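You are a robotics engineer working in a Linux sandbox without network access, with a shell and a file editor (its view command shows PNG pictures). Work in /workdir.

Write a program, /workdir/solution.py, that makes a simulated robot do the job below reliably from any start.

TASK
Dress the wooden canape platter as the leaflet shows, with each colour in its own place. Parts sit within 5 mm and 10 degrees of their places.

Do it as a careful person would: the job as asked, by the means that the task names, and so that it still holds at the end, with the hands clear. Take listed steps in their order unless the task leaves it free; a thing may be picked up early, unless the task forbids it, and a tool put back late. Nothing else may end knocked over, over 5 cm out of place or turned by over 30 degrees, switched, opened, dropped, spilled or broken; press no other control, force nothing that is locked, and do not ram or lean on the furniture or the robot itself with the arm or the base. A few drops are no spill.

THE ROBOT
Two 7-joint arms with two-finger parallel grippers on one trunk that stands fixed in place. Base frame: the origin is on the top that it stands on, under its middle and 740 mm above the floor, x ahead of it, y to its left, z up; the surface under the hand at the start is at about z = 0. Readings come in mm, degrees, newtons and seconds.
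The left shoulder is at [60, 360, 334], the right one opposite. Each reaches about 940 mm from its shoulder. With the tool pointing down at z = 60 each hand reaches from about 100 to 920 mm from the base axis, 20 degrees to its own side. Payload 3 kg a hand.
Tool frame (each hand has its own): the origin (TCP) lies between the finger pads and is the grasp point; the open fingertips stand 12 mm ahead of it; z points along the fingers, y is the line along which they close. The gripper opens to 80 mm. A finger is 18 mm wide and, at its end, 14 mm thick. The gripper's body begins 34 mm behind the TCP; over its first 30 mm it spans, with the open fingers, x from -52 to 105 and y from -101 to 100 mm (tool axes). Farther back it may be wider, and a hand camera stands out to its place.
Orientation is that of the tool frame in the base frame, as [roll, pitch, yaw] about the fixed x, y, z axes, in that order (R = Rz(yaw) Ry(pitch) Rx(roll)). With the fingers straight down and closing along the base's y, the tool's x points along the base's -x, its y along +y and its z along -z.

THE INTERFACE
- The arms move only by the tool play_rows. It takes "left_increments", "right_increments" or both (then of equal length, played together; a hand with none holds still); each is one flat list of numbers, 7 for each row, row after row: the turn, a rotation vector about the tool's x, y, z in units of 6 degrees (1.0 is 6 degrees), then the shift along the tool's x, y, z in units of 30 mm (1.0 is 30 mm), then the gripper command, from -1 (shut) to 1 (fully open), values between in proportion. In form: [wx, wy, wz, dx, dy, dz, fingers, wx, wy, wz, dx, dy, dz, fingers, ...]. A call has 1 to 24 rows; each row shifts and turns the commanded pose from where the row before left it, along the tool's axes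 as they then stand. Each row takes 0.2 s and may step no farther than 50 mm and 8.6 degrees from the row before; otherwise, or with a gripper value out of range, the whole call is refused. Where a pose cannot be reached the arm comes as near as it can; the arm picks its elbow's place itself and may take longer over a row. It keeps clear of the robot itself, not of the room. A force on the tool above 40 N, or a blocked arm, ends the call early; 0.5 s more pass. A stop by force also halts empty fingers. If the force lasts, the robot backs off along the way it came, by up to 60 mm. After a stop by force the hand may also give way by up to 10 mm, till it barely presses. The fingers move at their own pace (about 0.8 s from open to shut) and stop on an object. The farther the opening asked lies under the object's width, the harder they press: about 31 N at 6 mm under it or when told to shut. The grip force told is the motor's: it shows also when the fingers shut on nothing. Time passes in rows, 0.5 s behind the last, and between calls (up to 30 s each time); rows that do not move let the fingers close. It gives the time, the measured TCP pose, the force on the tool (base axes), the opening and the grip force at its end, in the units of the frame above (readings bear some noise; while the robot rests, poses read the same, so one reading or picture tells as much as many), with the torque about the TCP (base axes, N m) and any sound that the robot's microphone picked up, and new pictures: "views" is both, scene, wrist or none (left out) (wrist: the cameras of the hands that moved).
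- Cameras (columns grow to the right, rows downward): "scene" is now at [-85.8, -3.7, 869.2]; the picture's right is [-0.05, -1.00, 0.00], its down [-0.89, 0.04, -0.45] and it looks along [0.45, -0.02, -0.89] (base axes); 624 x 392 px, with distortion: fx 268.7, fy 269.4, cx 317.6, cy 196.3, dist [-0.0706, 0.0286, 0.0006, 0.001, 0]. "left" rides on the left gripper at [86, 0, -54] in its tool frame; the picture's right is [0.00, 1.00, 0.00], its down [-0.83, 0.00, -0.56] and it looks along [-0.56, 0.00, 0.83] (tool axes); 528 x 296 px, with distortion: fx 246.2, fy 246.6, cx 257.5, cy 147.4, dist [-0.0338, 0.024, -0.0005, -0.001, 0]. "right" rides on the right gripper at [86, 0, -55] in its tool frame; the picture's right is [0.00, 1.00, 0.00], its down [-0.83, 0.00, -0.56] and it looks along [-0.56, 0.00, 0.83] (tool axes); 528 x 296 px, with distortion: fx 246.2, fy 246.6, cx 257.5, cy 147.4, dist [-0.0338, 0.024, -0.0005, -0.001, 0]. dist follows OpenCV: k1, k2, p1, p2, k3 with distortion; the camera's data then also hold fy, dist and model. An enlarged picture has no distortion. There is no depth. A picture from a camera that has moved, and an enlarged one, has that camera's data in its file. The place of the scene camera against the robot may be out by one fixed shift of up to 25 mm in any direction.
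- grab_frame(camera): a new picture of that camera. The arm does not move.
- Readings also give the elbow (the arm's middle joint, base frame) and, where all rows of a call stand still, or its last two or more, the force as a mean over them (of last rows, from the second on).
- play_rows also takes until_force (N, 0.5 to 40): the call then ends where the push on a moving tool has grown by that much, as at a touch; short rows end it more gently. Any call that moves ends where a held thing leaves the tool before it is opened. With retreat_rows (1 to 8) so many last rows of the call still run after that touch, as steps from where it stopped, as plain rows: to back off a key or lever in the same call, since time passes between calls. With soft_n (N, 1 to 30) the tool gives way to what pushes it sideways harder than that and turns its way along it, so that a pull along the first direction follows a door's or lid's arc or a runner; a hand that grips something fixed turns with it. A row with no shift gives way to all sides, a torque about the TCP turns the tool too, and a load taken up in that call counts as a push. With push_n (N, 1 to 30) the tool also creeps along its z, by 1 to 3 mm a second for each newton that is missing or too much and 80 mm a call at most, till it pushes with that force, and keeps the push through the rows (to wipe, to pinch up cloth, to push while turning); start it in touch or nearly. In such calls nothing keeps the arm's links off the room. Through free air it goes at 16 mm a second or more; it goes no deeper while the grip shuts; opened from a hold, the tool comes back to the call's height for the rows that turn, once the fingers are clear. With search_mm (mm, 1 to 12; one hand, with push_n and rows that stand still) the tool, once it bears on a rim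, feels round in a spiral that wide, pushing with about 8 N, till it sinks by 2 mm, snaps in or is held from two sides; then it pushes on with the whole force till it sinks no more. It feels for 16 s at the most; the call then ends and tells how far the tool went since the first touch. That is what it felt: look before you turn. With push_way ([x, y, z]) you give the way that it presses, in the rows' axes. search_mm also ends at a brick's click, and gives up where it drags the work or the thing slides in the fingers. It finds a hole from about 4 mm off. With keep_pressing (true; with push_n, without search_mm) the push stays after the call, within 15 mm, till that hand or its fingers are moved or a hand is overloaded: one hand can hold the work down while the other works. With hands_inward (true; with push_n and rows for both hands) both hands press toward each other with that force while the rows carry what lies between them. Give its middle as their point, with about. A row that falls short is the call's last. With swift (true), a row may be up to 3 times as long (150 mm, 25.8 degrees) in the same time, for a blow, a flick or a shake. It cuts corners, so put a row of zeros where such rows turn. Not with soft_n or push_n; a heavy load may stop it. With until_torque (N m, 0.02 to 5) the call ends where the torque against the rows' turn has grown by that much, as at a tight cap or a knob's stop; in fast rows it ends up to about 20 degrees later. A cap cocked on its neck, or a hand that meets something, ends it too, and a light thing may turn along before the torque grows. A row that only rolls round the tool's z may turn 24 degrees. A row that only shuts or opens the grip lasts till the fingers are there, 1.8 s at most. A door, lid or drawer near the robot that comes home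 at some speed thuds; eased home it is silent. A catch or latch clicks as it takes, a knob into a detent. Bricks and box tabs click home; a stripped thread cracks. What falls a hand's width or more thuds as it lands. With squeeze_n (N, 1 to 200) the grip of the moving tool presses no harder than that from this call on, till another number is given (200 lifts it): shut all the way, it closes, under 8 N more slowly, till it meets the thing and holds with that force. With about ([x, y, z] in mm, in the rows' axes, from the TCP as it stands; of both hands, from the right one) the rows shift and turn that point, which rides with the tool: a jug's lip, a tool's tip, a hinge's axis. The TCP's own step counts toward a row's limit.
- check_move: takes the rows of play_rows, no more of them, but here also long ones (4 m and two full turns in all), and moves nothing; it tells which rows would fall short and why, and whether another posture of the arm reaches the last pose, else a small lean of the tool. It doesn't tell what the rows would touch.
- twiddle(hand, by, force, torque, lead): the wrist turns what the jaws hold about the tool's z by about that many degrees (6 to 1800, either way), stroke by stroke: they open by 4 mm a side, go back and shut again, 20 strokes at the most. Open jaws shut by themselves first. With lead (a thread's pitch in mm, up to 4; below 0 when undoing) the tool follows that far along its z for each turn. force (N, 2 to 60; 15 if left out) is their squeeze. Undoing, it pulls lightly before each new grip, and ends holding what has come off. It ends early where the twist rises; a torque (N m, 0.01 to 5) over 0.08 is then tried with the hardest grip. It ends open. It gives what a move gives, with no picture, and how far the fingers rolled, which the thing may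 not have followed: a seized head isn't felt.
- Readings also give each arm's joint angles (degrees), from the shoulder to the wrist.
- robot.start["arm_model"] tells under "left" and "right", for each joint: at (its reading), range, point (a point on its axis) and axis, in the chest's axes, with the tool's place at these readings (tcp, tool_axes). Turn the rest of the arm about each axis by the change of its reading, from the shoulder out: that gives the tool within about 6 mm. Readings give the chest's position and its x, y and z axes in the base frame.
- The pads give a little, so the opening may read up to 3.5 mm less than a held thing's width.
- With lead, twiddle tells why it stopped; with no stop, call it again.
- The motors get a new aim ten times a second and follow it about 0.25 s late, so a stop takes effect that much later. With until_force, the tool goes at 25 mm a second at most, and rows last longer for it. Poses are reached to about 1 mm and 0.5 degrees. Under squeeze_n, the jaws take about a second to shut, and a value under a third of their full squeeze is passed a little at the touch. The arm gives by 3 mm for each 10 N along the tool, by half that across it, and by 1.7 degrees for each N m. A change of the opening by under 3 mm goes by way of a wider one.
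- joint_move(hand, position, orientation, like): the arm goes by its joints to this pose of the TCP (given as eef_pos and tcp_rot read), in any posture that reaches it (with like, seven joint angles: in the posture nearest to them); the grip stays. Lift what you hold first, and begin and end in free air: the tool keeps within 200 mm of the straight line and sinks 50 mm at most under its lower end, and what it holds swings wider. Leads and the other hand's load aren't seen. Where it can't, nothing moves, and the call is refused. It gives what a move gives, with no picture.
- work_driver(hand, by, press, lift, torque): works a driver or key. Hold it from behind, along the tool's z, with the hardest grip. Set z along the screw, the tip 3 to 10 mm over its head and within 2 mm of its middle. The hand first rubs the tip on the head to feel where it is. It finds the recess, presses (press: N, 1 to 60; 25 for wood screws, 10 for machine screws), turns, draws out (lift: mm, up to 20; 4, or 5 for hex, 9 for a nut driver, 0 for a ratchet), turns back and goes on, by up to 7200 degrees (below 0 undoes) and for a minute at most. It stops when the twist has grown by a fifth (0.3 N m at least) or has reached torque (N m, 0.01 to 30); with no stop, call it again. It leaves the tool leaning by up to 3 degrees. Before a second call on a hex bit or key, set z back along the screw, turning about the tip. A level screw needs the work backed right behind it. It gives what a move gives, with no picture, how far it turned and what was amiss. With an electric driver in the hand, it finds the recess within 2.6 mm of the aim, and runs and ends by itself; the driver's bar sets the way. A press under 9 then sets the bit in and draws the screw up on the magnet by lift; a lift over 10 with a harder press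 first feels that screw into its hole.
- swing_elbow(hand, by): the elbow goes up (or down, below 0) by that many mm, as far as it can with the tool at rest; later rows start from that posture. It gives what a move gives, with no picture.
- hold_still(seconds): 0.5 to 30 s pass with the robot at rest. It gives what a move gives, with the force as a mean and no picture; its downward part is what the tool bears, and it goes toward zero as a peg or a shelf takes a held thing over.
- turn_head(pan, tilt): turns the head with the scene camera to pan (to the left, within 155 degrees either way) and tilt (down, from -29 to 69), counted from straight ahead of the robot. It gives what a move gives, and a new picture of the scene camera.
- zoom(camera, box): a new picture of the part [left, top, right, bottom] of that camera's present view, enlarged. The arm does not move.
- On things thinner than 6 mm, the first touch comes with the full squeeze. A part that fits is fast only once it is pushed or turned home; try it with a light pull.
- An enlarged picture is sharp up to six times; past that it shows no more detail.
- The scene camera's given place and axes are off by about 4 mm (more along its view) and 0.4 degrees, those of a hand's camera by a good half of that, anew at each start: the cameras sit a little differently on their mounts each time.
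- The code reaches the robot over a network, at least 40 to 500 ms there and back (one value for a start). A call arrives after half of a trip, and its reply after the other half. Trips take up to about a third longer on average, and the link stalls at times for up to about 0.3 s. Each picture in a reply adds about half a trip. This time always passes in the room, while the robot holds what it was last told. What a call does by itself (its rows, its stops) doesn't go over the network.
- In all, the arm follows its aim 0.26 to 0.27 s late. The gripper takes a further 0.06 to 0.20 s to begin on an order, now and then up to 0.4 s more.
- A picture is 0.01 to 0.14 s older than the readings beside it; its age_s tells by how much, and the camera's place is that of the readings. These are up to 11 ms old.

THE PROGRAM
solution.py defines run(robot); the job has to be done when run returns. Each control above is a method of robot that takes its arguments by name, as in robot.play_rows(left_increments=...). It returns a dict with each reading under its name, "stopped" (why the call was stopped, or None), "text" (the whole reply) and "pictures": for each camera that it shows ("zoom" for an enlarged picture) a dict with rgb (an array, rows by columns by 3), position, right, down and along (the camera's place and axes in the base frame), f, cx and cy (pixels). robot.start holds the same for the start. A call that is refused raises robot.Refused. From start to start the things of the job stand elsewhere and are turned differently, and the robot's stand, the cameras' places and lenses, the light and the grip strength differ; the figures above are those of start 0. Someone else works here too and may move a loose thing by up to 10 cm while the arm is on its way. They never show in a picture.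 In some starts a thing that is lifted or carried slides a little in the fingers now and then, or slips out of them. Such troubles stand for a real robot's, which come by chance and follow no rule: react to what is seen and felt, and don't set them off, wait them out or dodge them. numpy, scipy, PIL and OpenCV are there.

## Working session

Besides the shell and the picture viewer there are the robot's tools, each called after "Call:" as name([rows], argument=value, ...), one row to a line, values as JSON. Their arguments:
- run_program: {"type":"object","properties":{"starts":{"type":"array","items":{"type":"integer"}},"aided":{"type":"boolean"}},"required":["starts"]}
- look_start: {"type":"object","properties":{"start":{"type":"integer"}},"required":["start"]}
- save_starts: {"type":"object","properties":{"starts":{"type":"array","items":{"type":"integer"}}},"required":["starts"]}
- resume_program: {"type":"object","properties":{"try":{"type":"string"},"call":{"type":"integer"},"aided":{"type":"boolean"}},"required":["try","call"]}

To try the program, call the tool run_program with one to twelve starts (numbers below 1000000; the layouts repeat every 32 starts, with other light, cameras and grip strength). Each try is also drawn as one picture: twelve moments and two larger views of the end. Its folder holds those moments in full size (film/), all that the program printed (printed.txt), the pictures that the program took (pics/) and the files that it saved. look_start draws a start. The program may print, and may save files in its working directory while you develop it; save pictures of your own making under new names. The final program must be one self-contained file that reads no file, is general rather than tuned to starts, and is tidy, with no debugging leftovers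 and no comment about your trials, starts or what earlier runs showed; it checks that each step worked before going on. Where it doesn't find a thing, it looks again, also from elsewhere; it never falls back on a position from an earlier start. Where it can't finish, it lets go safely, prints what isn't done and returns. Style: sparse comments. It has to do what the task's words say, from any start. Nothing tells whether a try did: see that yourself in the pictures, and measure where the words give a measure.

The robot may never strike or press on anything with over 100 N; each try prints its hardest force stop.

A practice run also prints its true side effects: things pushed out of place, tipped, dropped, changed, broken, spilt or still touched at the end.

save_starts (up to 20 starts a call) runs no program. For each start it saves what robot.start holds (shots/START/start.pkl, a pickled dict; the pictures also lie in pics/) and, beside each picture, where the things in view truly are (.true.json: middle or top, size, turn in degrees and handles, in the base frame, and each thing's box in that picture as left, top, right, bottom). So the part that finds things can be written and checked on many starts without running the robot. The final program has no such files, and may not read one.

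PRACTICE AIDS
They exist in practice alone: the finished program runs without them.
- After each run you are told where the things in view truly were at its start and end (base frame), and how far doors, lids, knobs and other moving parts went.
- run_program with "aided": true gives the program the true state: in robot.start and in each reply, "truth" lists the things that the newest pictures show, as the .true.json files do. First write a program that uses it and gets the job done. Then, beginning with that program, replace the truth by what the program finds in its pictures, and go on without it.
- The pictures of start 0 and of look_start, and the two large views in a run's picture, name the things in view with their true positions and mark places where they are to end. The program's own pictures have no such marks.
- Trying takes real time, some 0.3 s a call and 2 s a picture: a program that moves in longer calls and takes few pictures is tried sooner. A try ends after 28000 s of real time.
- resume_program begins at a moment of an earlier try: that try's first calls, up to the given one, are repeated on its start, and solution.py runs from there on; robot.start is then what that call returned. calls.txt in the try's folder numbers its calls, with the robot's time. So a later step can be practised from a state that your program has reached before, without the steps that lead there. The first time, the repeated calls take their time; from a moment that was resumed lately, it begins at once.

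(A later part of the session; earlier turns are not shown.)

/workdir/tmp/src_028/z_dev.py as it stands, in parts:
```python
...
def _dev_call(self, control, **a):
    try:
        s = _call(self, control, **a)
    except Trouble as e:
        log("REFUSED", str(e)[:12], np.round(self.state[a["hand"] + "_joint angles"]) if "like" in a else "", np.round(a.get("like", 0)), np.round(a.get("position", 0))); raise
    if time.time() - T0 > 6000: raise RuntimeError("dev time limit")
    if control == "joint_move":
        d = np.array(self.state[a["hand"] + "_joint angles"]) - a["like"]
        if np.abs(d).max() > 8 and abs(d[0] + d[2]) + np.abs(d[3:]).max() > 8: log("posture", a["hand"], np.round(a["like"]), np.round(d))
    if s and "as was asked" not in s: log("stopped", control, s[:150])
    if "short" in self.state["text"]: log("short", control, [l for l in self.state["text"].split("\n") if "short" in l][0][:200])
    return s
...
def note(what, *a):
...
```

Call:
run_program(starts=[191,135,184,190,170,181], aided=true)

```text
start 191: the program ran to its end; ended at 184 s after 57 calls; force stops 0; side effects: none; picture: runs/032_start191/film.png
truly, at the start (base frame, mm): canape platter middle [273.0, -158.0, 24.0], turned 0.0 degrees; tart shell middle [597.0, 265.0, 8.0], turned 177.0 degrees; beetroot cup middle [299.0, -28.0, 11.0], turned -148.0 degrees; mozzarella pearl middle [327.0, -526.0, 11.0], turned 131.0 degrees; salmon cone middle [413.0, -11.0, 11.0], turned 49.0 degrees; tart shell middle [531.0, -49.0, 8.0], turned 42.0 degrees; cucumber cup middle [380.0, -300.0, 15.0], turned -109.0 degrees; avocado cone middle [319.0, 206.0, 16.0], turned 128.0 degrees; tart shell middle [229.0, 281.0, 8.0], turned -29.0 degrees; beetroot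 cup middle [481.0, -194.0, 11.0], turned -86.0 degrees; mozzarella pearl middle [207.0, -319.0, 11.0], turned 135.0 degrees; avocado cone middle [675.0, 177.0, 11.0], turned 29.0 degrees; tart shell middle [255.0, 148.0, 12.0], turned 134.0 degrees; cucumber cup middle [551.0, -352.0, 11.0], turned 3.0 degrees; cherry tomato middle [481.0, -252.0, 11.0], turned -5.0 degrees; salmon cone middle [557.0, -184.0, 11.0], turned -180.0 degrees
truly, at the end (base frame, mm): canape platter middle [273.0, -158.0, 24.0], turned 0.0 degrees; tart shell middle [597.0, 265.0, 8.0], turned 177.0 degrees; beetroot cup middle [299.0, -28.0, 11.0], turned -148.0 degrees; mozzarella pearl middle [327.0, -526.0, 11.0], turned 131.0 degrees; salmon cone middle [413.0, -11.0, 11.0], turned 49.0 degrees; tart shell middle [531.0, -49.0, 8.0], turned 42.0 degrees; cucumber cup middle [380.0, -300.0, 15.0], turned -109.0 degrees; cherry tomato middle [369.0, 63.0, 11.0], turned 56.0 degrees; avocado cone middle [319.0, 206.0, 16.0], turned 128.0 degrees; tart shell middle [229.0, 281.0, 8.0], turned -29.0 degrees; beetroot cup middle [481.0, -194.0, 11.0], turned -86.0 degrees; mozzarella pearl middle [207.0, -319.0, 11.0], turned 135.0 degrees; avocado cone middle [675.0, 177.0, 11.0], turned 29.0 degrees; tart shell middle [255.0, 148.0, 12.0], turned 134.0 degrees; cucumber cup middle [551.0, -352.0, 11.0], turned 3.0 degrees; cherry tomato middle [481.0, -252.0, 11.0], turned -5.0 degrees
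Not done: the platter lacks tart, tart, tart, tart, beetroot, cucumber, beetroot, cucumber, mozzarella, tomato, mozzarella, tomato, salmon, avocado, avocado, salmon.

start 135: the program ran to its end; ended at 109 s after 39 calls; force stops 0; side effects: none; picture: runs/032_start135/film.png
truly, at the start (base frame, mm): canape platter middle [368.0, -78.0, 24.0], turned 150.0 degrees; tart shell middle [493.0, 318.0, 8.0], turned 145.0 degrees; beetroot cup middle [450.0, -256.0, 15.0], turned -11.0 degrees; mozzarella pearl middle [381.0, -471.0, 11.0], turned -20.0 degrees; salmon cone middle [387.0, 105.0, 11.0], turned -67.0 degrees; tart shell middle [321.0, 178.0, 12.0], turned 105.0 degrees; cucumber cup middle [495.0, -439.0, 11.0], turned -119.0 degrees; avocado cone middle [590.0, 276.0, 11.0], turned -158.0 degrees; tart shell middle [236.0, 306.0, 12.0], turned -45.0 degrees; beetroot cup middle [619.0, -290.0, 11.0], turned -145.0 degrees; mozzarella pearl middle [404.0, -416.0, 11.0], turned 126.0 degrees; avocado cone middle [468.0, 113.0, 11.0], turned -52.0 degrees; tart shell middle [321.0, 291.0, 12.0], turned 145.0 degrees; cucumber cup middle [142.0, -233.0, 11.0], turned 134.0 degrees; cherry tomato middle [480.0, -340.0, 15.0], turned 90.0 degrees; salmon cone middle [463.0, 168.0, 49.0], turned 90.0 degrees
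truly, at the end (base frame, mm): canape platter middle [368.0, -78.0, 24.0], turned 150.0 degrees; tart shell middle [493.0, 318.0, 8.0], turned 145.0 degrees; beetroot cup middle [450.0, -256.0, 15.0], turned -11.0 degrees; mozzarella pearl middle [381.0, -471.0, 11.0], turned -20.0 degrees; salmon cone middle [387.0, 105.0, 11.0], turned -67.0 degrees; tart shell middle [321.0, 178.0, 12.0], turned 105.0 degrees; cucumber cup middle [495.0, -439.0, 11.0], turned -119.0 degrees; cherry tomato middle [194.0, -168.0, 11.0], turned 30.0 degrees; avocado cone middle [590.0, 276.0, 11.0], turned -158.0 degrees; tart shell middle [236.0, 306.0, 12.0], turned -45.0 degrees; beetroot cup middle [619.0, -290.0, 11.0], turned -145.0 degrees; mozzarella pearl middle [404.0, -416.0, 11.0], turned 126.0 degrees; avocado cone middle [468.0, 113.0, 11.0], turned -52.0 degrees; tart shell middle [321.0, 291.0, 12.0], turned 145.0 degrees; cucumber cup middle [142.0, -233.0, 11.0], turned 134.0 degrees; cherry tomato middle [480.0, -340.0, 15.0], turned 90.0 degrees
Not done: the platter lacks tart, tart, tart, tart, beetroot, cucumber, beetroot, cucumber, mozzarella, tomato, mozzarella, tomato, salmon, avocado, avocado, salmon.

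start 184: the program ran to its end; ended at 405 s after 97 calls; force stops 0; side effects: none; picture: runs/032_start184/film.png
truly, at the start (base frame, mm): canape platter middle [263.0, -6.0, 24.0], turned 166.0 degrees; tart shell middle [277.0, 399.0, 8.0], turned -172.0 degrees; beetroot cup middle [487.0, -272.0, 15.0], turned -24.0 degrees; mozzarella pearl middle [340.0, -413.0, 11.0], turned 137.0 degrees; salmon cone middle [489.0, 175.0, 11.0], turned 82.0 degrees; tart shell middle [293.0, 261.0, 12.0], turned -155.0 degrees; cucumber cup middle [651.0, -298.0, 11.0], turned -171.0 degrees; cherry tomato middle [514.0, -117.0, 11.0], turned -131.0 degrees; avocado cone middle [491.0, 86.0, 11.0], turned 34.0 degrees; tart shell middle [145.0, 211.0, 8.0], turned 120.0 degrees; beetroot cup middle [411.0, -275.0, 15.0], turned -111.0 degrees; mozzarella pearl middle [275.0, -377.0, 11.0], turned 34.0 degrees; avocado cone middle [531.0, -9.0, 11.0], turned -15.0 degrees; tart shell middle [413.0, 152.0, 8.0], turned -178.0 degrees; cucumber cup middle [436.0, -383.0, 11.0], turned 36.0 degrees; cherry tomato middle [203.0, -259.0, 11.0], turned 98.0 degrees
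truly, at the end (base frame, mm): canape platter middle [263.0, -6.0, 24.0], turned 166.0 degrees; tart shell middle [277.0, 399.0, 8.0], turned -172.0 degrees; beetroot cup middle [487.0, -272.0, 15.0], turned -24.0 degrees; mozzarella pearl middle [340.0, -413.0, 11.0], turned 137.0 degrees; salmon cone middle [211.0, -157.0, 11.0], turned 162.0 degrees; tart shell middle [293.0, 261.0, 12.0], turned -155.0 degrees; cucumber cup middle [651.0, -298.0, 11.0], turned -171.0 degrees; cherry tomato middle [514.0, -117.0, 11.0], turned -131.0 degrees; avocado cone middle [491.0, 86.0, 11.0], turned 34.0 degrees; tart shell middle [145.0, 211.0, 8.0], turned 120.0 degrees; beetroot cup middle [411.0, -275.0, 15.0], turned -111.0 degrees; mozzarella pearl middle [275.0, -377.0, 11.0], turned 34.0 degrees; avocado cone middle [531.0, -9.0, 11.0], turned -15.0 degrees; tart shell middle [413.0, 152.0, 8.0], turned -178.0 degrees; cucumber cup middle [436.0, -383.0, 11.0], turned 36.0 degrees; cherry tomato middle [203.0, -259.0, 11.0], turned 98.0 degrees
Not done: the platter lacks tart, tart, tart, tart, beetroot, cucumber, beetroot, cucumber, mozzarella, tomato, mozzarella, tomato, salmon, avocado, avocado, salmon.

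start 190: the program ran to its end; ended at 383 s after 96 calls; force stops 0; side effects: none; picture: runs/032_start190/film.png
truly, at the start (base frame, mm): canape platter middle [390.0, 0.0, 24.0], turned -90.0 degrees; tart shell middle [193.0, -83.0, 8.0], turned -61.0 degrees; beetroot cup middle [275.0, -15.0, 11.0], turned -167.0 degrees; mozzarella pearl middle [286.0, -426.0, 11.0], turned -43.0 degrees; salmon cone middle [207.0, 97.0, 11.0], turned 154.0 degrees; tart shell middle [255.0, 410.0, 8.0], turned -91.0 degrees; cucumber cup middle [344.0, -300.0, 15.0], turned 51.0 degrees; cherry tomato middle [534.0, -138.0, 11.0], turned 10.0 degrees; avocado cone middle [650.0, 291.0, 11.0], turned -85.0 degrees; tart shell middle [567.0, 358.0, 8.0], turned 131.0 degrees; beetroot cup middle [281.0, -149.0, 11.0], turned 46.0 degrees; mozzarella pearl middle [166.0, -161.0, 11.0], turned -135.0 degrees; avocado cone middle [498.0, 86.0, 11.0], turned -167.0 degrees; tart shell middle [510.0, 0.0, 8.0], turned 51.0 degrees; cucumber cup middle [615.0, -253.0, 11.0], turned -75.0 degrees; cherry tomato middle [544.0, -78.0, 11.0], turned 94.0 degrees
truly, at the end (base frame, mm): canape platter middle [390.0, 0.0, 24.0], turned -90.0 degrees; tart shell middle [193.0, -83.0, 8.0], turned -61.0 degrees; beetroot cup middle [275.0, -15.0, 11.0], turned -167.0 degrees; mozzarella pearl middle [286.0, -426.0, 11.0], turned -43.0 degrees; salmon cone middle [207.0, 97.0, 11.0], turned 154.0 degrees; tart shell middle [255.0, 410.0, 8.0], turned -91.0 degrees; cucumber cup middle [344.0, -300.0, 15.0], turned 51.0 degrees; cherry tomato middle [534.0, -138.0, 11.0], turned 10.0 degrees; avocado cone middle [650.0, 291.0, 11.0], turned -85.0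 degrees; tart shell middle [567.0, 358.0, 8.0], turned 131.0 degrees; beetroot cup middle [281.0, -149.0, 11.0], turned 46.0 degrees; mozzarella pearl middle [166.0, -161.0, 11.0], turned -135.0 degrees; avocado cone middle [499.0, 85.0, 11.0], turned -166.0 degrees; tart shell middle [510.0, 0.0, 8.0], turned 51.0 degrees; cucumber cup middle [615.0, -253.0, 11.0], turned -75.0 degrees; cherry tomato middle [544.0, -78.0, 11.0], turned 94.0 degrees
the fingers do not get down to the salmon
the fingers do not get down to the salmon
the fingers do not get down to the salmon
Not done: the platter lacks tart, tart, tart, tart, beetroot, cucumber, beetroot, cucumber, mozzarella, tomato, mozzarella, tomato, salmon, avocado, avocado, salmon.

start 170: the program ran to its end; ended at 329 s after 87 calls; force stops 0; side effects: none; picture: runs/032_start170/film.png
truly, at the start (base frame, mm): canape platter middle [386.0, 7.0, 24.0], turned -90.0 degrees; tart shell middle [247.0, 95.0, 8.0], turned -123.0 degrees; beetroot cup middle [283.0, -307.0, 15.0], turned 41.0 degrees; mozzarella pearl middle [372.0, -431.0, 11.0], turned -28.0 degrees; salmon cone middle [648.0, 280.0, 11.0], turned 134.0 degrees; tart shell middle [149.0, 215.0, 8.0], turned 29.0 degrees; cucumber cup middle [253.0, -104.0, 11.0], turned -98.0 degrees; cherry tomato middle [185.0, -202.0, 11.0], turned 15.0 degrees; avocado cone middle [550.0, 382.0, 11.0], turned 163.0 degrees; tart shell middle [437.0, 373.0, 8.0], turned -2.0 degrees; beetroot cup middle [239.0, 4.0, 11.0], turned -158.0 degrees; mozzarella pearl middle [368.0, -374.0, 11.0], turned 23.0 degrees; avocado cone middle [547.0, 180.0, 11.0], turned -46.0 degrees; tart shell middle [515.0, 67.0, 8.0], turned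 -98.0 degrees; cucumber cup middle [335.0, -203.0, 15.0], turned 40.0 degrees; cherry tomato middle [458.0, -415.0, 11.0], turned 82.0 degrees
truly, at the end (base frame, mm): canape platter middle [386.0, 7.0, 24.0], turned -90.0 degrees; tart shell middle [247.0, 95.0, 8.0], turned -123.0 degrees; beetroot cup middle [283.0, -307.0, 15.0], turned 41.0 degrees; mozzarella pearl middle [372.0, -431.0, 11.0], turned -28.0 degrees; salmon cone middle [648.0, 280.0, 11.0], turned 134.0 degrees; tart shell middle [149.0, 215.0, 8.0], turned 29.0 degrees; cucumber cup middle [253.0, -104.0, 11.0], turned -98.0 degrees; cherry tomato middle [185.0, -202.0, 11.0], turned 15.0 degrees; avocado cone middle [550.0, 382.0, 11.0], turned 163.0 degrees; tart shell middle [437.0, 373.0, 8.0], turned -2.0 degrees; beetroot cup middle [239.0, 4.0, 11.0], turned -158.0 degrees; mozzarella pearl middle [368.0, -374.0, 11.0], turned 23.0 degrees; avocado cone middle [637.0, 383.0, 11.0], turned -128.0 degrees; tart shell middle [515.0, 67.0, 8.0], turned -98.0 degrees; cucumber cup middle [335.0, -203.0, 15.0], turned 40.0 degrees; cherry tomato middle [458.0, -415.0, 11.0], turned 82.0 degrees
the fingers do not get down to the avocado
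the fingers do not get down to the avocado
Not done: the platter lacks tart, tart, tart, tart, beetroot, cucumber, beetroot, cucumber, mozzarella, tomato, mozzarella, tomato, salmon, avocado, avocado, salmon.

start 181: the program ran to its end; ended at 95 s after 40 calls; force stops 0; side effects: none; picture: runs/032_start181/film.png
truly, at the start (base frame, mm): canape platter middle [390.0, 0.0, 24.0], turned -90.0 degrees; tart shell middle [97.0, 78.0, 8.0], turned -22.0 degrees; beetroot cup middle [222.0, -164.0, 11.0], turned 86.0 degrees; mozzarella pearl middle [270.0, -41.0, 11.0], turned 60.0 degrees; salmon cone middle [686.0, 309.0, 11.0], turned -69.0 degrees; tart shell middle [381.0, 256.0, 12.0], turned 100.0 degrees; cucumber cup middle [296.0, -291.0, 15.0], turned -164.0 degrees; cherry tomato middle [193.0, -336.0, 11.0], turned 165.0 degrees; avocado cone middle [272.0, 131.0, 11.0], turned -99.0 degrees; tart shell middle [195.0, 5.0, 8.0], turned -22.0 degrees; beetroot cup middle [244.0, -241.0, 11.0], turned 29.0 degrees; mozzarella pearl middle [367.0, -286.0, 15.0], turned 92.0 degrees; avocado cone middle [472.0, 343.0, 11.0], turned -134.0 degrees; tart shell middle [508.0, 125.0, 8.0], turned 133.0 degrees; cucumber cup middle [281.0, 66.0, 11.0], turned -137.0 degrees; cherry tomato middle [532.0, -402.0, 11.0], turned -20.0 degrees
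truly, at the end (base frame, mm): canape platter middle [390.0, 0.0, 24.0], turned -90.0 degrees; tart shell middle [97.0, 78.0, 8.0], turned -22.0 degrees; beetroot cup middle [222.0, -164.0, 11.0], turned 86.0 degrees; mozzarella pearl middle [270.0, -41.0, 11.0], turned 60.0 degrees; salmon cone middle [686.0, 309.0, 11.0], turned -69.0 degrees; tart shell middle [381.0, 256.0, 12.0], turned 100.0 degrees; cucumber cup middle [296.0, -291.0, 15.0], turned -164.0 degrees; cherry tomato middle [193.0, -336.0, 11.0], turned 165.0 degrees; avocado cone middle [272.0, 131.0, 11.0], turned -99.0 degrees; tart shell middle [195.0, 5.0, 8.0], turned -22.0 degrees; beetroot cup middle [244.0, -241.0, 11.0], turned 29.0 degrees; mozzarella pearl middle [191.0, 93.0, 11.0], turned 89.0 degrees; avocado cone middle [472.0, 343.0, 11.0], turned -134.0 degrees; tart shell middle [508.0, 125.0, 8.0], turned 133.0 degrees; cucumber cup middle [281.0, 66.0, 11.0], turned -137.0 degrees; cherry tomato middle [532.0, -402.0, 11.0], turned -20.0 degrees
Not done: the platter lacks tart, tart, tart, tart, beetroot, cucumber, beetroot, cucumber, mozzarella, tomato, mozzarella, tomato, salmon, avocado, avocado, salmon.
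```

```bash
cd /workdir; for s in 190 170 184; do echo == $s; grep -v "stock\|leaflet" runs/032_start$s/log.txt | cut -c1-190; done
```

```text
== 190
[25s v3] platter [388.9  -0.1 -89.9] 0.79 2.739333046310232
[53s v5] rather roll 75.1 [ -7.3 -32.2   0. ]
[53s v5] plan salmon right [486.5 180.1  11. ] (np.float64(-2.4), True, array([   0.,    0., -100.]), 0)
[85s v6] hover salmon right [486.1 178.9  11.4] tilt 80.3 yaw -5.8 score 0.96  
[96s v6] lowered [0.5 0.4 9.7] True
[99s v6] pressed [ -3.6 -15.3   1.6] [-0.1, 0.1, 1.8]
[102s v6] rolled [ -6.6 -31.6   1.7] [-0.4, -0.7, 2.3]
[124s v7] rather roll 30.1 None
[124s v7] plan salmon right [482.5 168.4  11.8] (np.float64(30.1), False, array([-39.,  25., -89.]), 49)
[153s v8] hover salmon right [482.6 167.6  11.8] tilt 79.5 yaw -16.7 score 0.98  
[162s v8] lowered [ 0.5 -0.4  6.9] True
[168s v8] lowered [ 0.4 -0.6  6.8] True
[169s v8] PRINT the fingers do not get down to the salmon
[187s v9] rather roll 46.6 None
[187s v9] plan salmon right [482.3 168.4  11.5] (np.float64(46.6), False, array([-18.,  16., -97.]), 49)
[216s v10] hover salmon right [482.6 167.7  11.7] tilt 79.4 yaw -16.8 score 0.96  
[222s v10] lowered [ 1.2 -1.4 17.4] True
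[226s v10] lowered [ 0.6  1.1 16.1] True
[227s v10] PRINT the fingers do not get down to the salmon
[245s v11] plan salmon right [482.7 168.2  11.8] (np.float64(18.0), True, array([-45.,  22., -86.]), 39)
[275s v12] hover salmon right [482.9 167.9  11.7] tilt 79.8 yaw -16.5 score 0.98  
[281s v12] lowered [ 1.7  1.3 20.8] True
[286s v12] lowered [-0.2  0.1 17.3] True
[287s v12] PRINT the fingers do not get down to the salmon
[306s v13] rather roll 28.0 None
[306s v13] plan salmon right [482.8 168.3  11.7] (np.float64(28.0), True, array([  4.,  10., -99.]), 39)
[341s v14] hover salmon right [484.5 167.7  11.7] tilt 79.3 yaw -16.6 score 0.79  
[347s v14] lowered [ 0.9 -0.7 17.8] True
[356s v14] lowered [-0.9 -0.3 -0.3] False
[357s v14] shut 30.2
[359s v14] aside [194.7  23.4  19.9]
[373s v14] lowered [-0.   0.3  2.7] True
[383s v14] PRINT Not done: the platter lacks tart, tart, tart, tart, beetroot, cucumber, beetroot, cucumber, mozzarella, tomato, mozzarella, tomato, salmon, avocado, avocado, salmon.
[383s v14] real 527 cpu 224 MB 133
== 170
[27s v3] platter [384.6   7.2 -90. ] 0.76 1.320685714267318
[51s v5] rather roll 27.2 None
[51s v5] plan avocado left [545.9 180.7  13. ] (np.float64(27.2), False, array([ 35.,  34., -87.]), 39)
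[88s v6] hover avocado left [547.9 180.5  12.3] tilt 79.1 yaw -138.2 score 0.98 err [0.9 0.5 1.3] true tilt 80 yaw -46.0 
[95s v6] lowered [ 0.  -0.1 19.6] True
[101s v6] lowered [-0.3 -0.7 18.7] True
[103s v6] PRINT the fingers do not get down to the avocado
[120s v7] rather roll 45.8 [ 24.9 -21.7   0. ]
[120s v7] plan avocado right [547.5 180.6  12.2] (np.float64(1.6), True, array([ 28., -24., -93.]), 0)
[152s v8] hover avocado right [548.1 179.7  11.9] tilt 78.3 yaw -138.3 score 0.69 err [ 1.1 -0.3  0.9] true tilt 80 yaw -46.0 
[168s v8] lowered [0.4 0.  5.7] True
[171s v8] pressed [ 13.5 -11.5   0.4] [0.1, -0.1, 0.0]
[174s v8] rolled [ 24.9 -21.8  -0.5] [0.1, 0.0, -0.1]
[193s v9] rather roll 74.4 None
[193s v9] plan avocado right [557.4 172.2  12.4] (np.float64(74.4), False, array([ -1.,  17., -99.]), 66)
[221s v10] hover avocado right [554.7 172.7  11.8] tilt 79.4 yaw -126.1 score 0.91 err [-1.3 -0.3  0.8] true tilt 80 yaw -46.0 
[228s v10] lowered [ 0.1  0.1 15.5] True
[233s v10] lowered [ 0.3 -0.2 15.4] True
[234s v10] PRINT the fingers do not get down to the avocado
[250s v11] rather roll 32.3 None
[250s v11] plan avocado left [555.3 174.   12.4] (np.float64(32.3), False, array([ 50.,  42., -76.]), 49)
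[285s v12] hover avocado left [556.4 173.   12. ] tilt 79.3 yaw -125.6 score 0.96 err [ 0.4 -0.   1. ] true tilt 80 yaw -46.0 
[296s v12] lowered [-0.3  1.  -0.2] False
[298s v12] shut 31.4
[300s v12] aside [616.4 394.   21.7]
[321s v12] lowered [-0.3  0.7  2.5] True
[329s v12] PRINT Not done: the platter lacks tart, tart, tart, tart, beetroot, cucumber, beetroot, cucumber, mozzarella, tomato, mozzarella, tomato, salmon, avocado, avocado, salmon.
[329s v12] real 442 cpu 164 MB 131
== 184
[28s v3] platter [263.5  -6.1 165.3] 0.67 2.188915188670172
[58s v5] rather roll 63.1 [ -7.  -32.3   0. ]
[58s v5] plan salmon right [487.1 175.3  13. ] (np.float64(-4.0), True, array([-12.,   3., -99.]), 0)
[90s v6] hover salmon right [486.3 175.2  13.1] tilt 79.1 yaw -5.4 score 0.90 err [-2.7  0.2  2.1] true tilt 80 yaw 82.0 
[105s v6] lowered [0.6 0.2 5.5] True
[108s v6] pressed [ -2.7 -16.2  -3. ] [-1.0, 0.1, 0.6]
[110s v6] rolled [ -6.6 -31.5  -2.6] [-0.7, 0.6, 0.5]
[130s v7] rather roll 58.1 [ -5.7 -32.5   0. ]
[130s v7] plan salmon right [487.6 173.9  13.3] (np.float64(-4.1), True, array([-12.,   2., -99.]), 0)
[162s v8] hover salmon right [485.5 173.5  14. ] tilt 78.2 yaw -2.6 score 0.90 err [-3.5 -0.5  3. ] true tilt 80 yaw 85.0 
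[177s v8] lowered [-0.8  0.3  3.5] True
[180s v8] pressed [ -3.3 -16.8  -4.2] [0.0, 0.1, -0.2]
[182s v8] rolled [ -5.9 -32.6  -4.7] [-0.4, 0.0, -0.2]
[202s v9] rather roll 34.0 [ -3.8 -32.8   0. ]
[202s v9] plan salmon right [488.1 172.   13.3] (np.float64(-4.1), True, array([-13.,   1., -99.]), 0)
[234s v10] hover salmon right [486.5 171.6  13.5] tilt 78.6 yaw 0.7 score 0.90 err [-2.5 -0.4  2.5] true tilt 80 yaw 88.0 
[249s v10] lowered [0.5 0.7 4.9] True
[252s v10] pressed [ -0.5 -16.3  -3.4] [0.2, -0.5, 0.7]
[254s v10] rolled [ -2.1 -31.9  -2.7] [-1.0, -0.2, 0.3]
[270s v11] rather roll 25.9 [ -2.  -32.9   0. ]
[270s v11] plan salmon right [488.6 170.1  13.2] (np.float64(-4.2), True, array([-13.,   1., -99.]), 0)
[302s v12] hover salmon right [486.6 169.8  14.1] tilt 78.5 yaw 4.0 score 0.94 err [-3.4 -0.2  3.1] true tilt 80 yaw 91.0 
[317s v12] lowered [-0.1 -0.2  3.5] True
[320s v12] pressed [ -1.4 -17.   -5.2] [-0.7, 0.0, 1.9]
[322s v12] rolled [ -2.1 -33.2  -5.2] [-0.1, -0.8, 0.7]
[342s v13] plan salmon right [490.2 162.5  13. ] (np.float64(14.7), True, array([-50.,  23., -84.]), 35)
[366s v14] hover salmon right [489.5 161.7  13. ] tilt 78.9 yaw 1.4 score 0.88 err [-2.5 -0.3  2. ] true tilt 80 yaw 94.0 
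[374s v14] lowered [0.3 0.1 7.7] True
[381s v14] lowered [-0.2 -0.   1. ] False
[382s v14] shut 22.4
[385s v14] aside [ 215.8 -157.7   26.7]
[398s v14] lowered [ 0.4 -0.4  2.5] True
[405s v14] PRINT Not done: the platter lacks tart, tart, tart, tart, beetroot, cucumber, beetroot, cucumber, mozzarella, tomato, mozzarella, tomato, salmon, avocado, avocado, salmon.
[405s v14] real 561 cpu 241 MB 133
```

```bash
cd /workdir; cat > build.sh <<'E'
#!/bin/sh
cd /workdir
if [ "$1" = dev ]; then cat src/[a-z]_*.py > solution.py; else cat src/[a-y]_*.py | grep -v '^ *note(' > solution.py; fi
python -m py_compile solution.py && wc -l solution.py
E
./build.sh; grep -n "note(" solution.py | grep -v note_table; python -m pyflakes solution.py 2>&1 | head; cp solution.py tmp/final_032.py
sed -i 's/> 6000: raise/> 9000: raise/' src/z_dev.py; cat src/e_find.py src/f_parts.py; ./build.sh dev; rm -rf tmp/src_033; cp -r src tmp/src_033
```

```text
1819 solution.py
python3.13: No module named pyflakes


# ---------------------------------------------------------------- finding the room and the platter

def pad_outline(shift, view):
    """The seams between the black pads and the white fingers, as seen by a camera that is out by shift."""
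    seams = [np.linspace((8.75, s * (view.opening / 2 + 9.4), -3.5), (8.75, s * (view.opening / 2 + 9.4), 7.5), 10)
             for s in (-1, 1)]
    seams += [np.linspace((-6, s * (view.opening / 2 + 7.7), -6), (6, s * (view.opening / 2 + 7.7), -6), 10)
              for s in (-1, 1)]
    points, tangents = np.vstack(seams), np.repeat([(0, 0, 1), (1, 0, 0)], 20, 0)
    p, R = view.tool
    return [((points - shift) @ R.T + p, tangents @ R.T, (points * [1, 0.98, 1] - shift) @ R.T + p, "dark")]


def camera_axes(picture):
    return np.stack([picture[k] for k in ("right", "down", "along")], 1)


def camera_mount(picture, tool, opening):
    """The camera's place on the tool: as stated, then corrected by where it sees the fingers."""
    position, axes = (picture["position"] - tool[0]) @ tool[1], tool[1].T @ camera_axes(picture)
    view = View(picture, tool, opening, (position, axes), None)
    view.open[:] = 1
    fits = [fit_outline([view], pad_outline, guess, [5, 5, 5], [10, 6, 3, 2]) for guess in lattice(*[[-5, 0, 5]] * 3)]
    shift, (share,) = max(fits, key=lambda fit: fit[1][0] - length(fit[0]) / 150)
    return position + shift * (share > 0.7), axes


class Grid:
    """Cells of the table top."""

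    def __init__(self, low, high, step):
        self.low, self.step = np.array(low[:2], float), step
        xs, ys = (np.arange(low[k], high[k], step) for k in (0, 1))
        self.points = lattice(xs, ys, [0]).reshape(len(xs), len(ys), 3)

    def look_up(self, values, points):
        return read(values, ((points[..., :2] - self.low) / self.step)[..., ::-1])

    def distance(self, mask):
        """For each cell, its signed distance from the marked ones."""
        cells = ndimage.distance_transform_edt(~mask) - ndimage.distance_transform_edt(mask) + mask - 0.5
        return (cells * self.step).astype(np.float32)

    def mean(self, values, offsets):
        """For each cell, the mean of the values at these offsets from it."""
        cells = (offsets[:, :2] / self.step).round().astype(int)
        reach = np.abs(cells).max()
        kernel = np.zeros((2 * reach + 1,) * 2, np.float32)
        np.add.at(kernel, tuple(cells.T + reach), 1 / len(cells))
        return cv2.filter2D(values.astype(np.float32), -1, kernel, borderType=cv2.BORDER_CONSTANT)


def find_walls(views):
    """x of the wall behind the table and y of the wall to its right."""
    grid = Grid((100, -1500), (1100, 1000), 4)
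    wood = np.max([v.at(v.like("table") * v.open, grid.points) for v in views], 0) > 0.5
    labels = ndimage.label(ndimage.binary_opening(wood, iterations=2))[0]
    wood = (np.bincount(labels.ravel())[labels] > 1500) & (labels > 0)
    return grid.points[wood.sum(1) > 20][-1, 0, 0], grid.points[:, wood.sum(0) > 30][0, 0, 1]


def leaflet_outline(leaflet, view):
    across = np.linspace(-195, 195, 16)[:, None] * [0, 1, 0]
    rising = np.linspace(10, 130, 8)[:, None] * LEAFLET_SLOPE
    points = np.vstack([across, rising + [0, LEAFLET_HALF, 0], rising - [0, LEAFLET_HALF, 0]])
    outward = np.repeat([(-1, 0, 0), (0, 1, 0), (0, -1, 0)], [16, 8, 8], 0)
    tangents = np.repeat([(0, 1, 0), LEAFLET_SLOPE], 16, 0)
    R, origin = turn("z", leaflet[2]), [leaflet[0], leaflet[1], 0]
    points, outward = points @ R.T + origin, outward @ R.T
    faces_away = ((view.position - points) * outward).sum(1) < 0
    faces_away[:16] = True
    return [(points, tangents @ R.T * faces_away[:, None], points + outward, "dark")]


def find_leaflets(views, back, right):
    """The two leaflets that stand before the back wall, from right to left."""
    places = lattice(back - np.arange(160, 270, 6), right + np.arange(300, 1700, 6), [0])
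    layers = [(v, v.like("table") * v.open, v.like("paper") * v.open) for v in views]
    yaws, scores = np.arange(-9, 10, 3), []
    for yaw in yaws:
        (points, _, out, _), = leaflet_outline((0, 0, yaw), views[0])
        inner, outer = (places[:, None] + points + k * (out - points) for k in (-5, 7))
        scores.append(np.max([v.at(paper, inner) * v.at(wood, outer) for v, wood, paper in layers], 0).mean(1))
    scores, leaflets = np.array(scores), []
    for _ in range(2):
        j, k = np.unravel_index(scores.argmax(), scores.shape)
        leaflets.append(fit_outline(views, leaflet_outline, [*places[k, :2], yaws[j]], [10, 10, 3], [4, 2, 2])[0])
        scores[:, np.abs(places[:, 1] - places[k, 1]) < 2.2 * LEAFLET_HALF] = 0
    return sorted(leaflets, key=lambda leaflet: leaflet[1])


def platter_outline(platter, view, holes=COLUMNS):
    """The ridge's holes and those upper edges that stand out against the table."""
    R = turn("z", platter[2])
    eye = (view.position - [platter[0], platter[1], 0]) @ R
    points = [[x, HOLE, RIDGE] + 8.3 * ring(10) for x in holes]
    outward, shown = [ring(10)] * len(holes), [np.ones(10)] * len(holes)
    ridge_hides_back = (eye[1] - 62) * (RIDGE - DECK) < -8 * (eye[2] - RIDGE)
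    edges = [((-135, -70, DECK), (135, -70, DECK), 16, (0, -1, 0), True),
             ((-135, 70, DECK), (135, 70, DECK), 12, (0, 1, 0), not ridge_hides_back),
             ((-125, 62, RIDGE), (125, 62, RIDGE), 12, (0, 1, 0), ridge_hides_back)]
    edges += [((150 * s, -55, DECK), (150 * s, 10, DECK), 8, (s, 0, 0), True) for s in (-1, 1)]
    for first, last, count, normal, free in edges:
        points.append(np.linspace(first, last, count))
        outward.append(np.tile(normal, (count, 1)))
        shown.append(np.full(count, free and (eye - first) @ normal < 10))
    points, outward = on_platter(platter, np.vstack(points)), np.vstack(outward) @ R.T
    return [(points, np.cross(UP, outward) * np.concatenate(shown)[:, None], points - outward, "dark")]


def contrast(views, outline, yaw, places):
    """For each place, how well an outline that is dark inside shows there."""
    total = 0
    for view in views:
        (points, tangents, inward, _), = outline((*places.mean(0)[:2], yaw), view)
        points, inward = points[tangents.any(1)] - places.mean(0), (inward - points)[tangents.any(1)]
        light = np.where(view.open > 0, view.colour[..., 2] + 10, np.float32(-FAR))
        inner, outer = (view.at(light, places[:, None] + points + k * inward) for k in (5, -5))
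        total = total + (ramp(outer / np.maximum(inner, 1), 1.05, 1.5) * (inner > 5)).sum(1)
    return total


def platter_shows(view, platter):
    """Whether the picture has the platter's edges where they are expected."""
    (points, tangents, inward, _), = platter_outline(platter, view)
    inner, outer = (points + k * (inward - points) for k in (4, -4))
    seen = tangents.any(1) & view.sees(inner) & view.sees(outer)
    light = view.raw[..., 2] + 10
    return seen.sum() > 5 and ramp(view.at(light, outer[seen]) / view.at(light, inner[seen]), 1.05, 1.35).mean() > 0.55


def find_platter(views, low, high):
    """The platter's (x, y, yaw) within these bounds, and how well it fits."""
    grid = Grid(np.subtract(low, 180), np.add(high, 180), 4)
    dark, seen = np.sum([[v.at(layer, grid.points + 25 * UP) for layer in (v.like("dark") * v.open, v.open)] for v in views], 0)
    cells = lattice(np.arange(-168, 169, 4), np.arange(-88, 89, 4), [0])
    depth = Block([-150, -70, -FAR], [150, 70, FAR]).distance(cells)
    allowed = ((grid.points[..., :2] >= low) & (grid.points[..., :2] <= high)).all(-1)
    blobs = []
    for yaw in range(0, 180, 4):
        inside, around = (grid.mean(dark / np.maximum(seen, 1), cells[mask] @ turn("z", yaw).T)
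                          for mask in (depth < -2, depth > 6))
        score = (inside - 0.5 * around) * allowed
        blobs.append((score.max(), *grid.points.reshape(-1, 3)[score.argmax(), :2], yaw))
    _, x, y, rough = max(blobs)
    places = lattice(np.arange(-60, 61, 4), np.arange(-28, 29, 4), [0]) @ turn("z", rough).T + [x, y, 0]
    yaws = rough + lattice([-180, 0], np.arange(-10, 11, 2)).sum(1)
    scores = np.array([contrast(views, platter_outline, yaw, places) for yaw in yaws])
    j, k = np.unravel_index(scores.argmax(), scores.shape)
    platter, shares = fit_outline(views, platter_outline, [*places[k, :2], yaws[j]], [10, 10, 3], [5, 3, 2])
    return platter, shares.max()


# ---------------------------------------------------------------- finding the parts

SHARP = 620  # parts are told apart up to this far from a camera


def part_outline(part, view):
    heights, radii = part.profile.T
    frame = swing(UP, part.axis)
    eye = (view.position - part.foot) @ frame
    slopes = np.diff(radii) / np.diff(heights)
    # A face shows where the cosine of its bearing from the eye exceeds its limit; first and last are the ends.
    limits = np.r_[FAR * np.sign(eye[2] - heights[0]),
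                   (radii[:-1] + slopes * (eye[2] - heights[:-1])) / max(length(eye[:2]), 1e-3),
                   FAR * np.sign(heights[-1] - eye[2])]
    toward, points, tangents = unit(eye * [1, 1, 0]), [], []
    for j, (height, radius) in enumerate(part.profile):
        out = ring(int(6 + radius))
        points.append(out * radius + height * UP)
        tangents.append(np.cross(UP, out) * ((out @ toward > limits[j]) != (out @ toward > limits[j + 1]))[:, None])
    for j, (slope, limit) in enumerate(zip(slopes, limits[1:])):
        count = int(1 + (heights[j + 1] - heights[j]) / 5)
        rise = (heights[j + 1] - heights[j]) * (np.arange(count)[:, None] + 0.5) / count
        cosine = np.clip(limit, -1, 1)
        for side in (-1, 1):
            out = toward * cosine + side * np.sqrt(1 - cosine ** 2) * np.cross(UP, toward)
            points.append(out * (radii[j] + slope * rise) + (heights[j] + rise) * UP)
            tangents.append(np.tile((UP + slope * out) * (abs(limit) < 1), (count, 1)))
    points = np.vstack(points) @ frame.T + part.foot
    return [(points, np.vstack(tangents) @ frame.T * (points[:, 2:] > part.hidden_under), part.middle, part.kind)]


def fit_part(views, guess, slack, spans, axes=None):
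    """The part's place from its outline; slack is for shifts along the axes and swings about their y and across it."""
    if axes is None:
        axes = turn("z", np.degrees(np.arctan2(guess.axis[1], guess.axis[0])))
    side = unit(axes[:, 1] - (axes[:, 1] @ guess.axis) * guess.axis)
    swings = np.stack([np.cross(guess.axis, side), side])

    def part(x):
        axis = unit(guess.axis + np.radians(x[3:]) @ swings)
        return replace(guess, foot=guess.middle + axes @ x[:3] - axis * guess.profile[-1, 0] / 2, axis=axis)

    x, shares = fit_outline(views, lambda x, view: part_outline(part(x), view), np.zeros(5), slack, spans)
    score = shares.min() ** (3 if guess.shape == "ball" else 1)
    return replace(part(x), score=score, seen_from=length(views[-1].position - guess.middle))


def fit_resting(view, guess):
    span = max(3.0, 1500 / length(guess.middle - view.position))
    return fit_part([view], guess, [8, 8, 2] + ([4, 8] if guess.lying else [0.5, 0.5]), [span, 2, 2])


def roughness(view):
    """A function that tells, for points over the table, how much of an edge the picture has there."""
    edges = np.hypot(*np.gradient(cv2.GaussianBlur(np.log(view.raw[..., 2] + 20), (0, 0), 1)))
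    rough = 6 * ramp(cv2.dilate(edges, np.ones((3, 3))), 0.02, 0.1) * view.open
    return lambda points: view.at(rough, points * [1, 1, 0] + 8 * UP)


def disc(inner, outer):
    cells = lattice(np.arange(-outer, outer + 1), np.arange(-outer, outer + 1), [0])
    return cells[(length(cells) >= inner) & (length(cells) <= outer)]


def peaks(grid, score, least, apart):
    top = (score > least) & (score == ndimage.maximum_filter(score, int(2 * apart / grid.step) + 1))
    return grid.points[top][np.argsort(-score[top])][:6]


def cone_guesses(view, kind, filling):
    """Cones, lying or standing, that could have their filling on the ray through this point."""
    def on_ray(z):
        return filling + (view.position - filling) * (z - filling[2]) / (view.position[2] - filling[2])

    wafer, axes = view.like("tart"), np.cos(np.radians(10)) * ring(72) + np.sin(np.radians(10)) * UP
    stem = on_ray(18) - axes[:, None] * np.arange(18, 70, 4)[:, None]
    cover = view.at(cv2.blur(wafer, (3, 3)), stem).mean(1)
    best = ndimage.gaussian_filter1d(cover, 1.5, mode="wrap").argmax()
    lying = [Part(kind, on_ray(18) - 80 * axes[best], axes[best])] if cover[best] > 0.4 else []
    return lying + [Part(kind, on_ray(top - 10) - 80 * UP) for top in (94, 112)]


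def lying_guesses(cup):
    """How a cup may lie on its side where it seems to stand."""
    centre = cup.foot + cup.width / 2 * UP
    return [Part(cup.kind, centre - axis * cup.profile[-1, 0] / 2, axis) for axis in ring(12)[:6]]


def open_above(view, cup):
    """Whether an enlarged picture of a standing cup shows the inner edge of its rim."""
    top = fit_part([view], cup, [3, 3, 0.3, 0.1, 0.1], [20, 8, 5]).middle + cup.profile[-1, 0] / 2 * UP
    light = view.at(np.log(view.raw[..., 2] + 10), top + np.arange(10.5, 13.1, 0.25)[:, None, None] * ring(48))
    return np.median(np.abs(light[2:] - light[:-2]).max(0)) > 0.045


def find_parts(view, grid, floor, tumbled, kinds=SHAPE):
    """The parts that a picture shows on the grid.

    floor tells the height of what they stand on; cups of the kinds in tumbled may lie on their side.
    """
    found, pixels = [], view.project(grid.points + 14 * UP)
    unknown = 1 - read(view.open, pixels)
    for kind in kinds:
        shape = SHAPE[kind]
        radius = {"tart": 24, "cup": 14, "ball": 11, "cone": 11}[shape]
        pale, score = kind == "mozzarella", 0
        for colour in [kind] + ["mozzarella on steel"] * pale:
            like = read(view.like(colour) * view.open, pixels)
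            around = grid.mean(like + pale * unknown, disc(radius + 5, radius + 11))
            score = np.maximum(score, grid.mean(like, disc(0, int(0.85 * radius))) - around)
        for point in peaks(grid, score, 0.55 if pale else 0.25, radius):
            point = point + 14 * UP
            if shape == "cone":
                guesses = cone_guesses(view, kind, point)
            else:
                ground = floor(point)
                point = point + (view.position - point) * (ground - 2) / (view.position[2] - 14)
                guesses = [Part(kind, np.r_[point[:2], ground])]
            others = lying_guesses(guesses[0]) if shape == "cup" and kind in tumbled else []
            fits = [fit_resting(view, guess) for guess in guesses + others]
            found.append(max(fits, key=lambda part: part.score - 0.1 * (part.lying and shape != "cone")))
    kept = []
    for part in sorted(found, key=lambda part: -part.score):
        if part.score > 0.45 and all(other.distance(part.middle) > 5 for other in kept):
            kept.append(part)
    return kept
1911 solution.py
```

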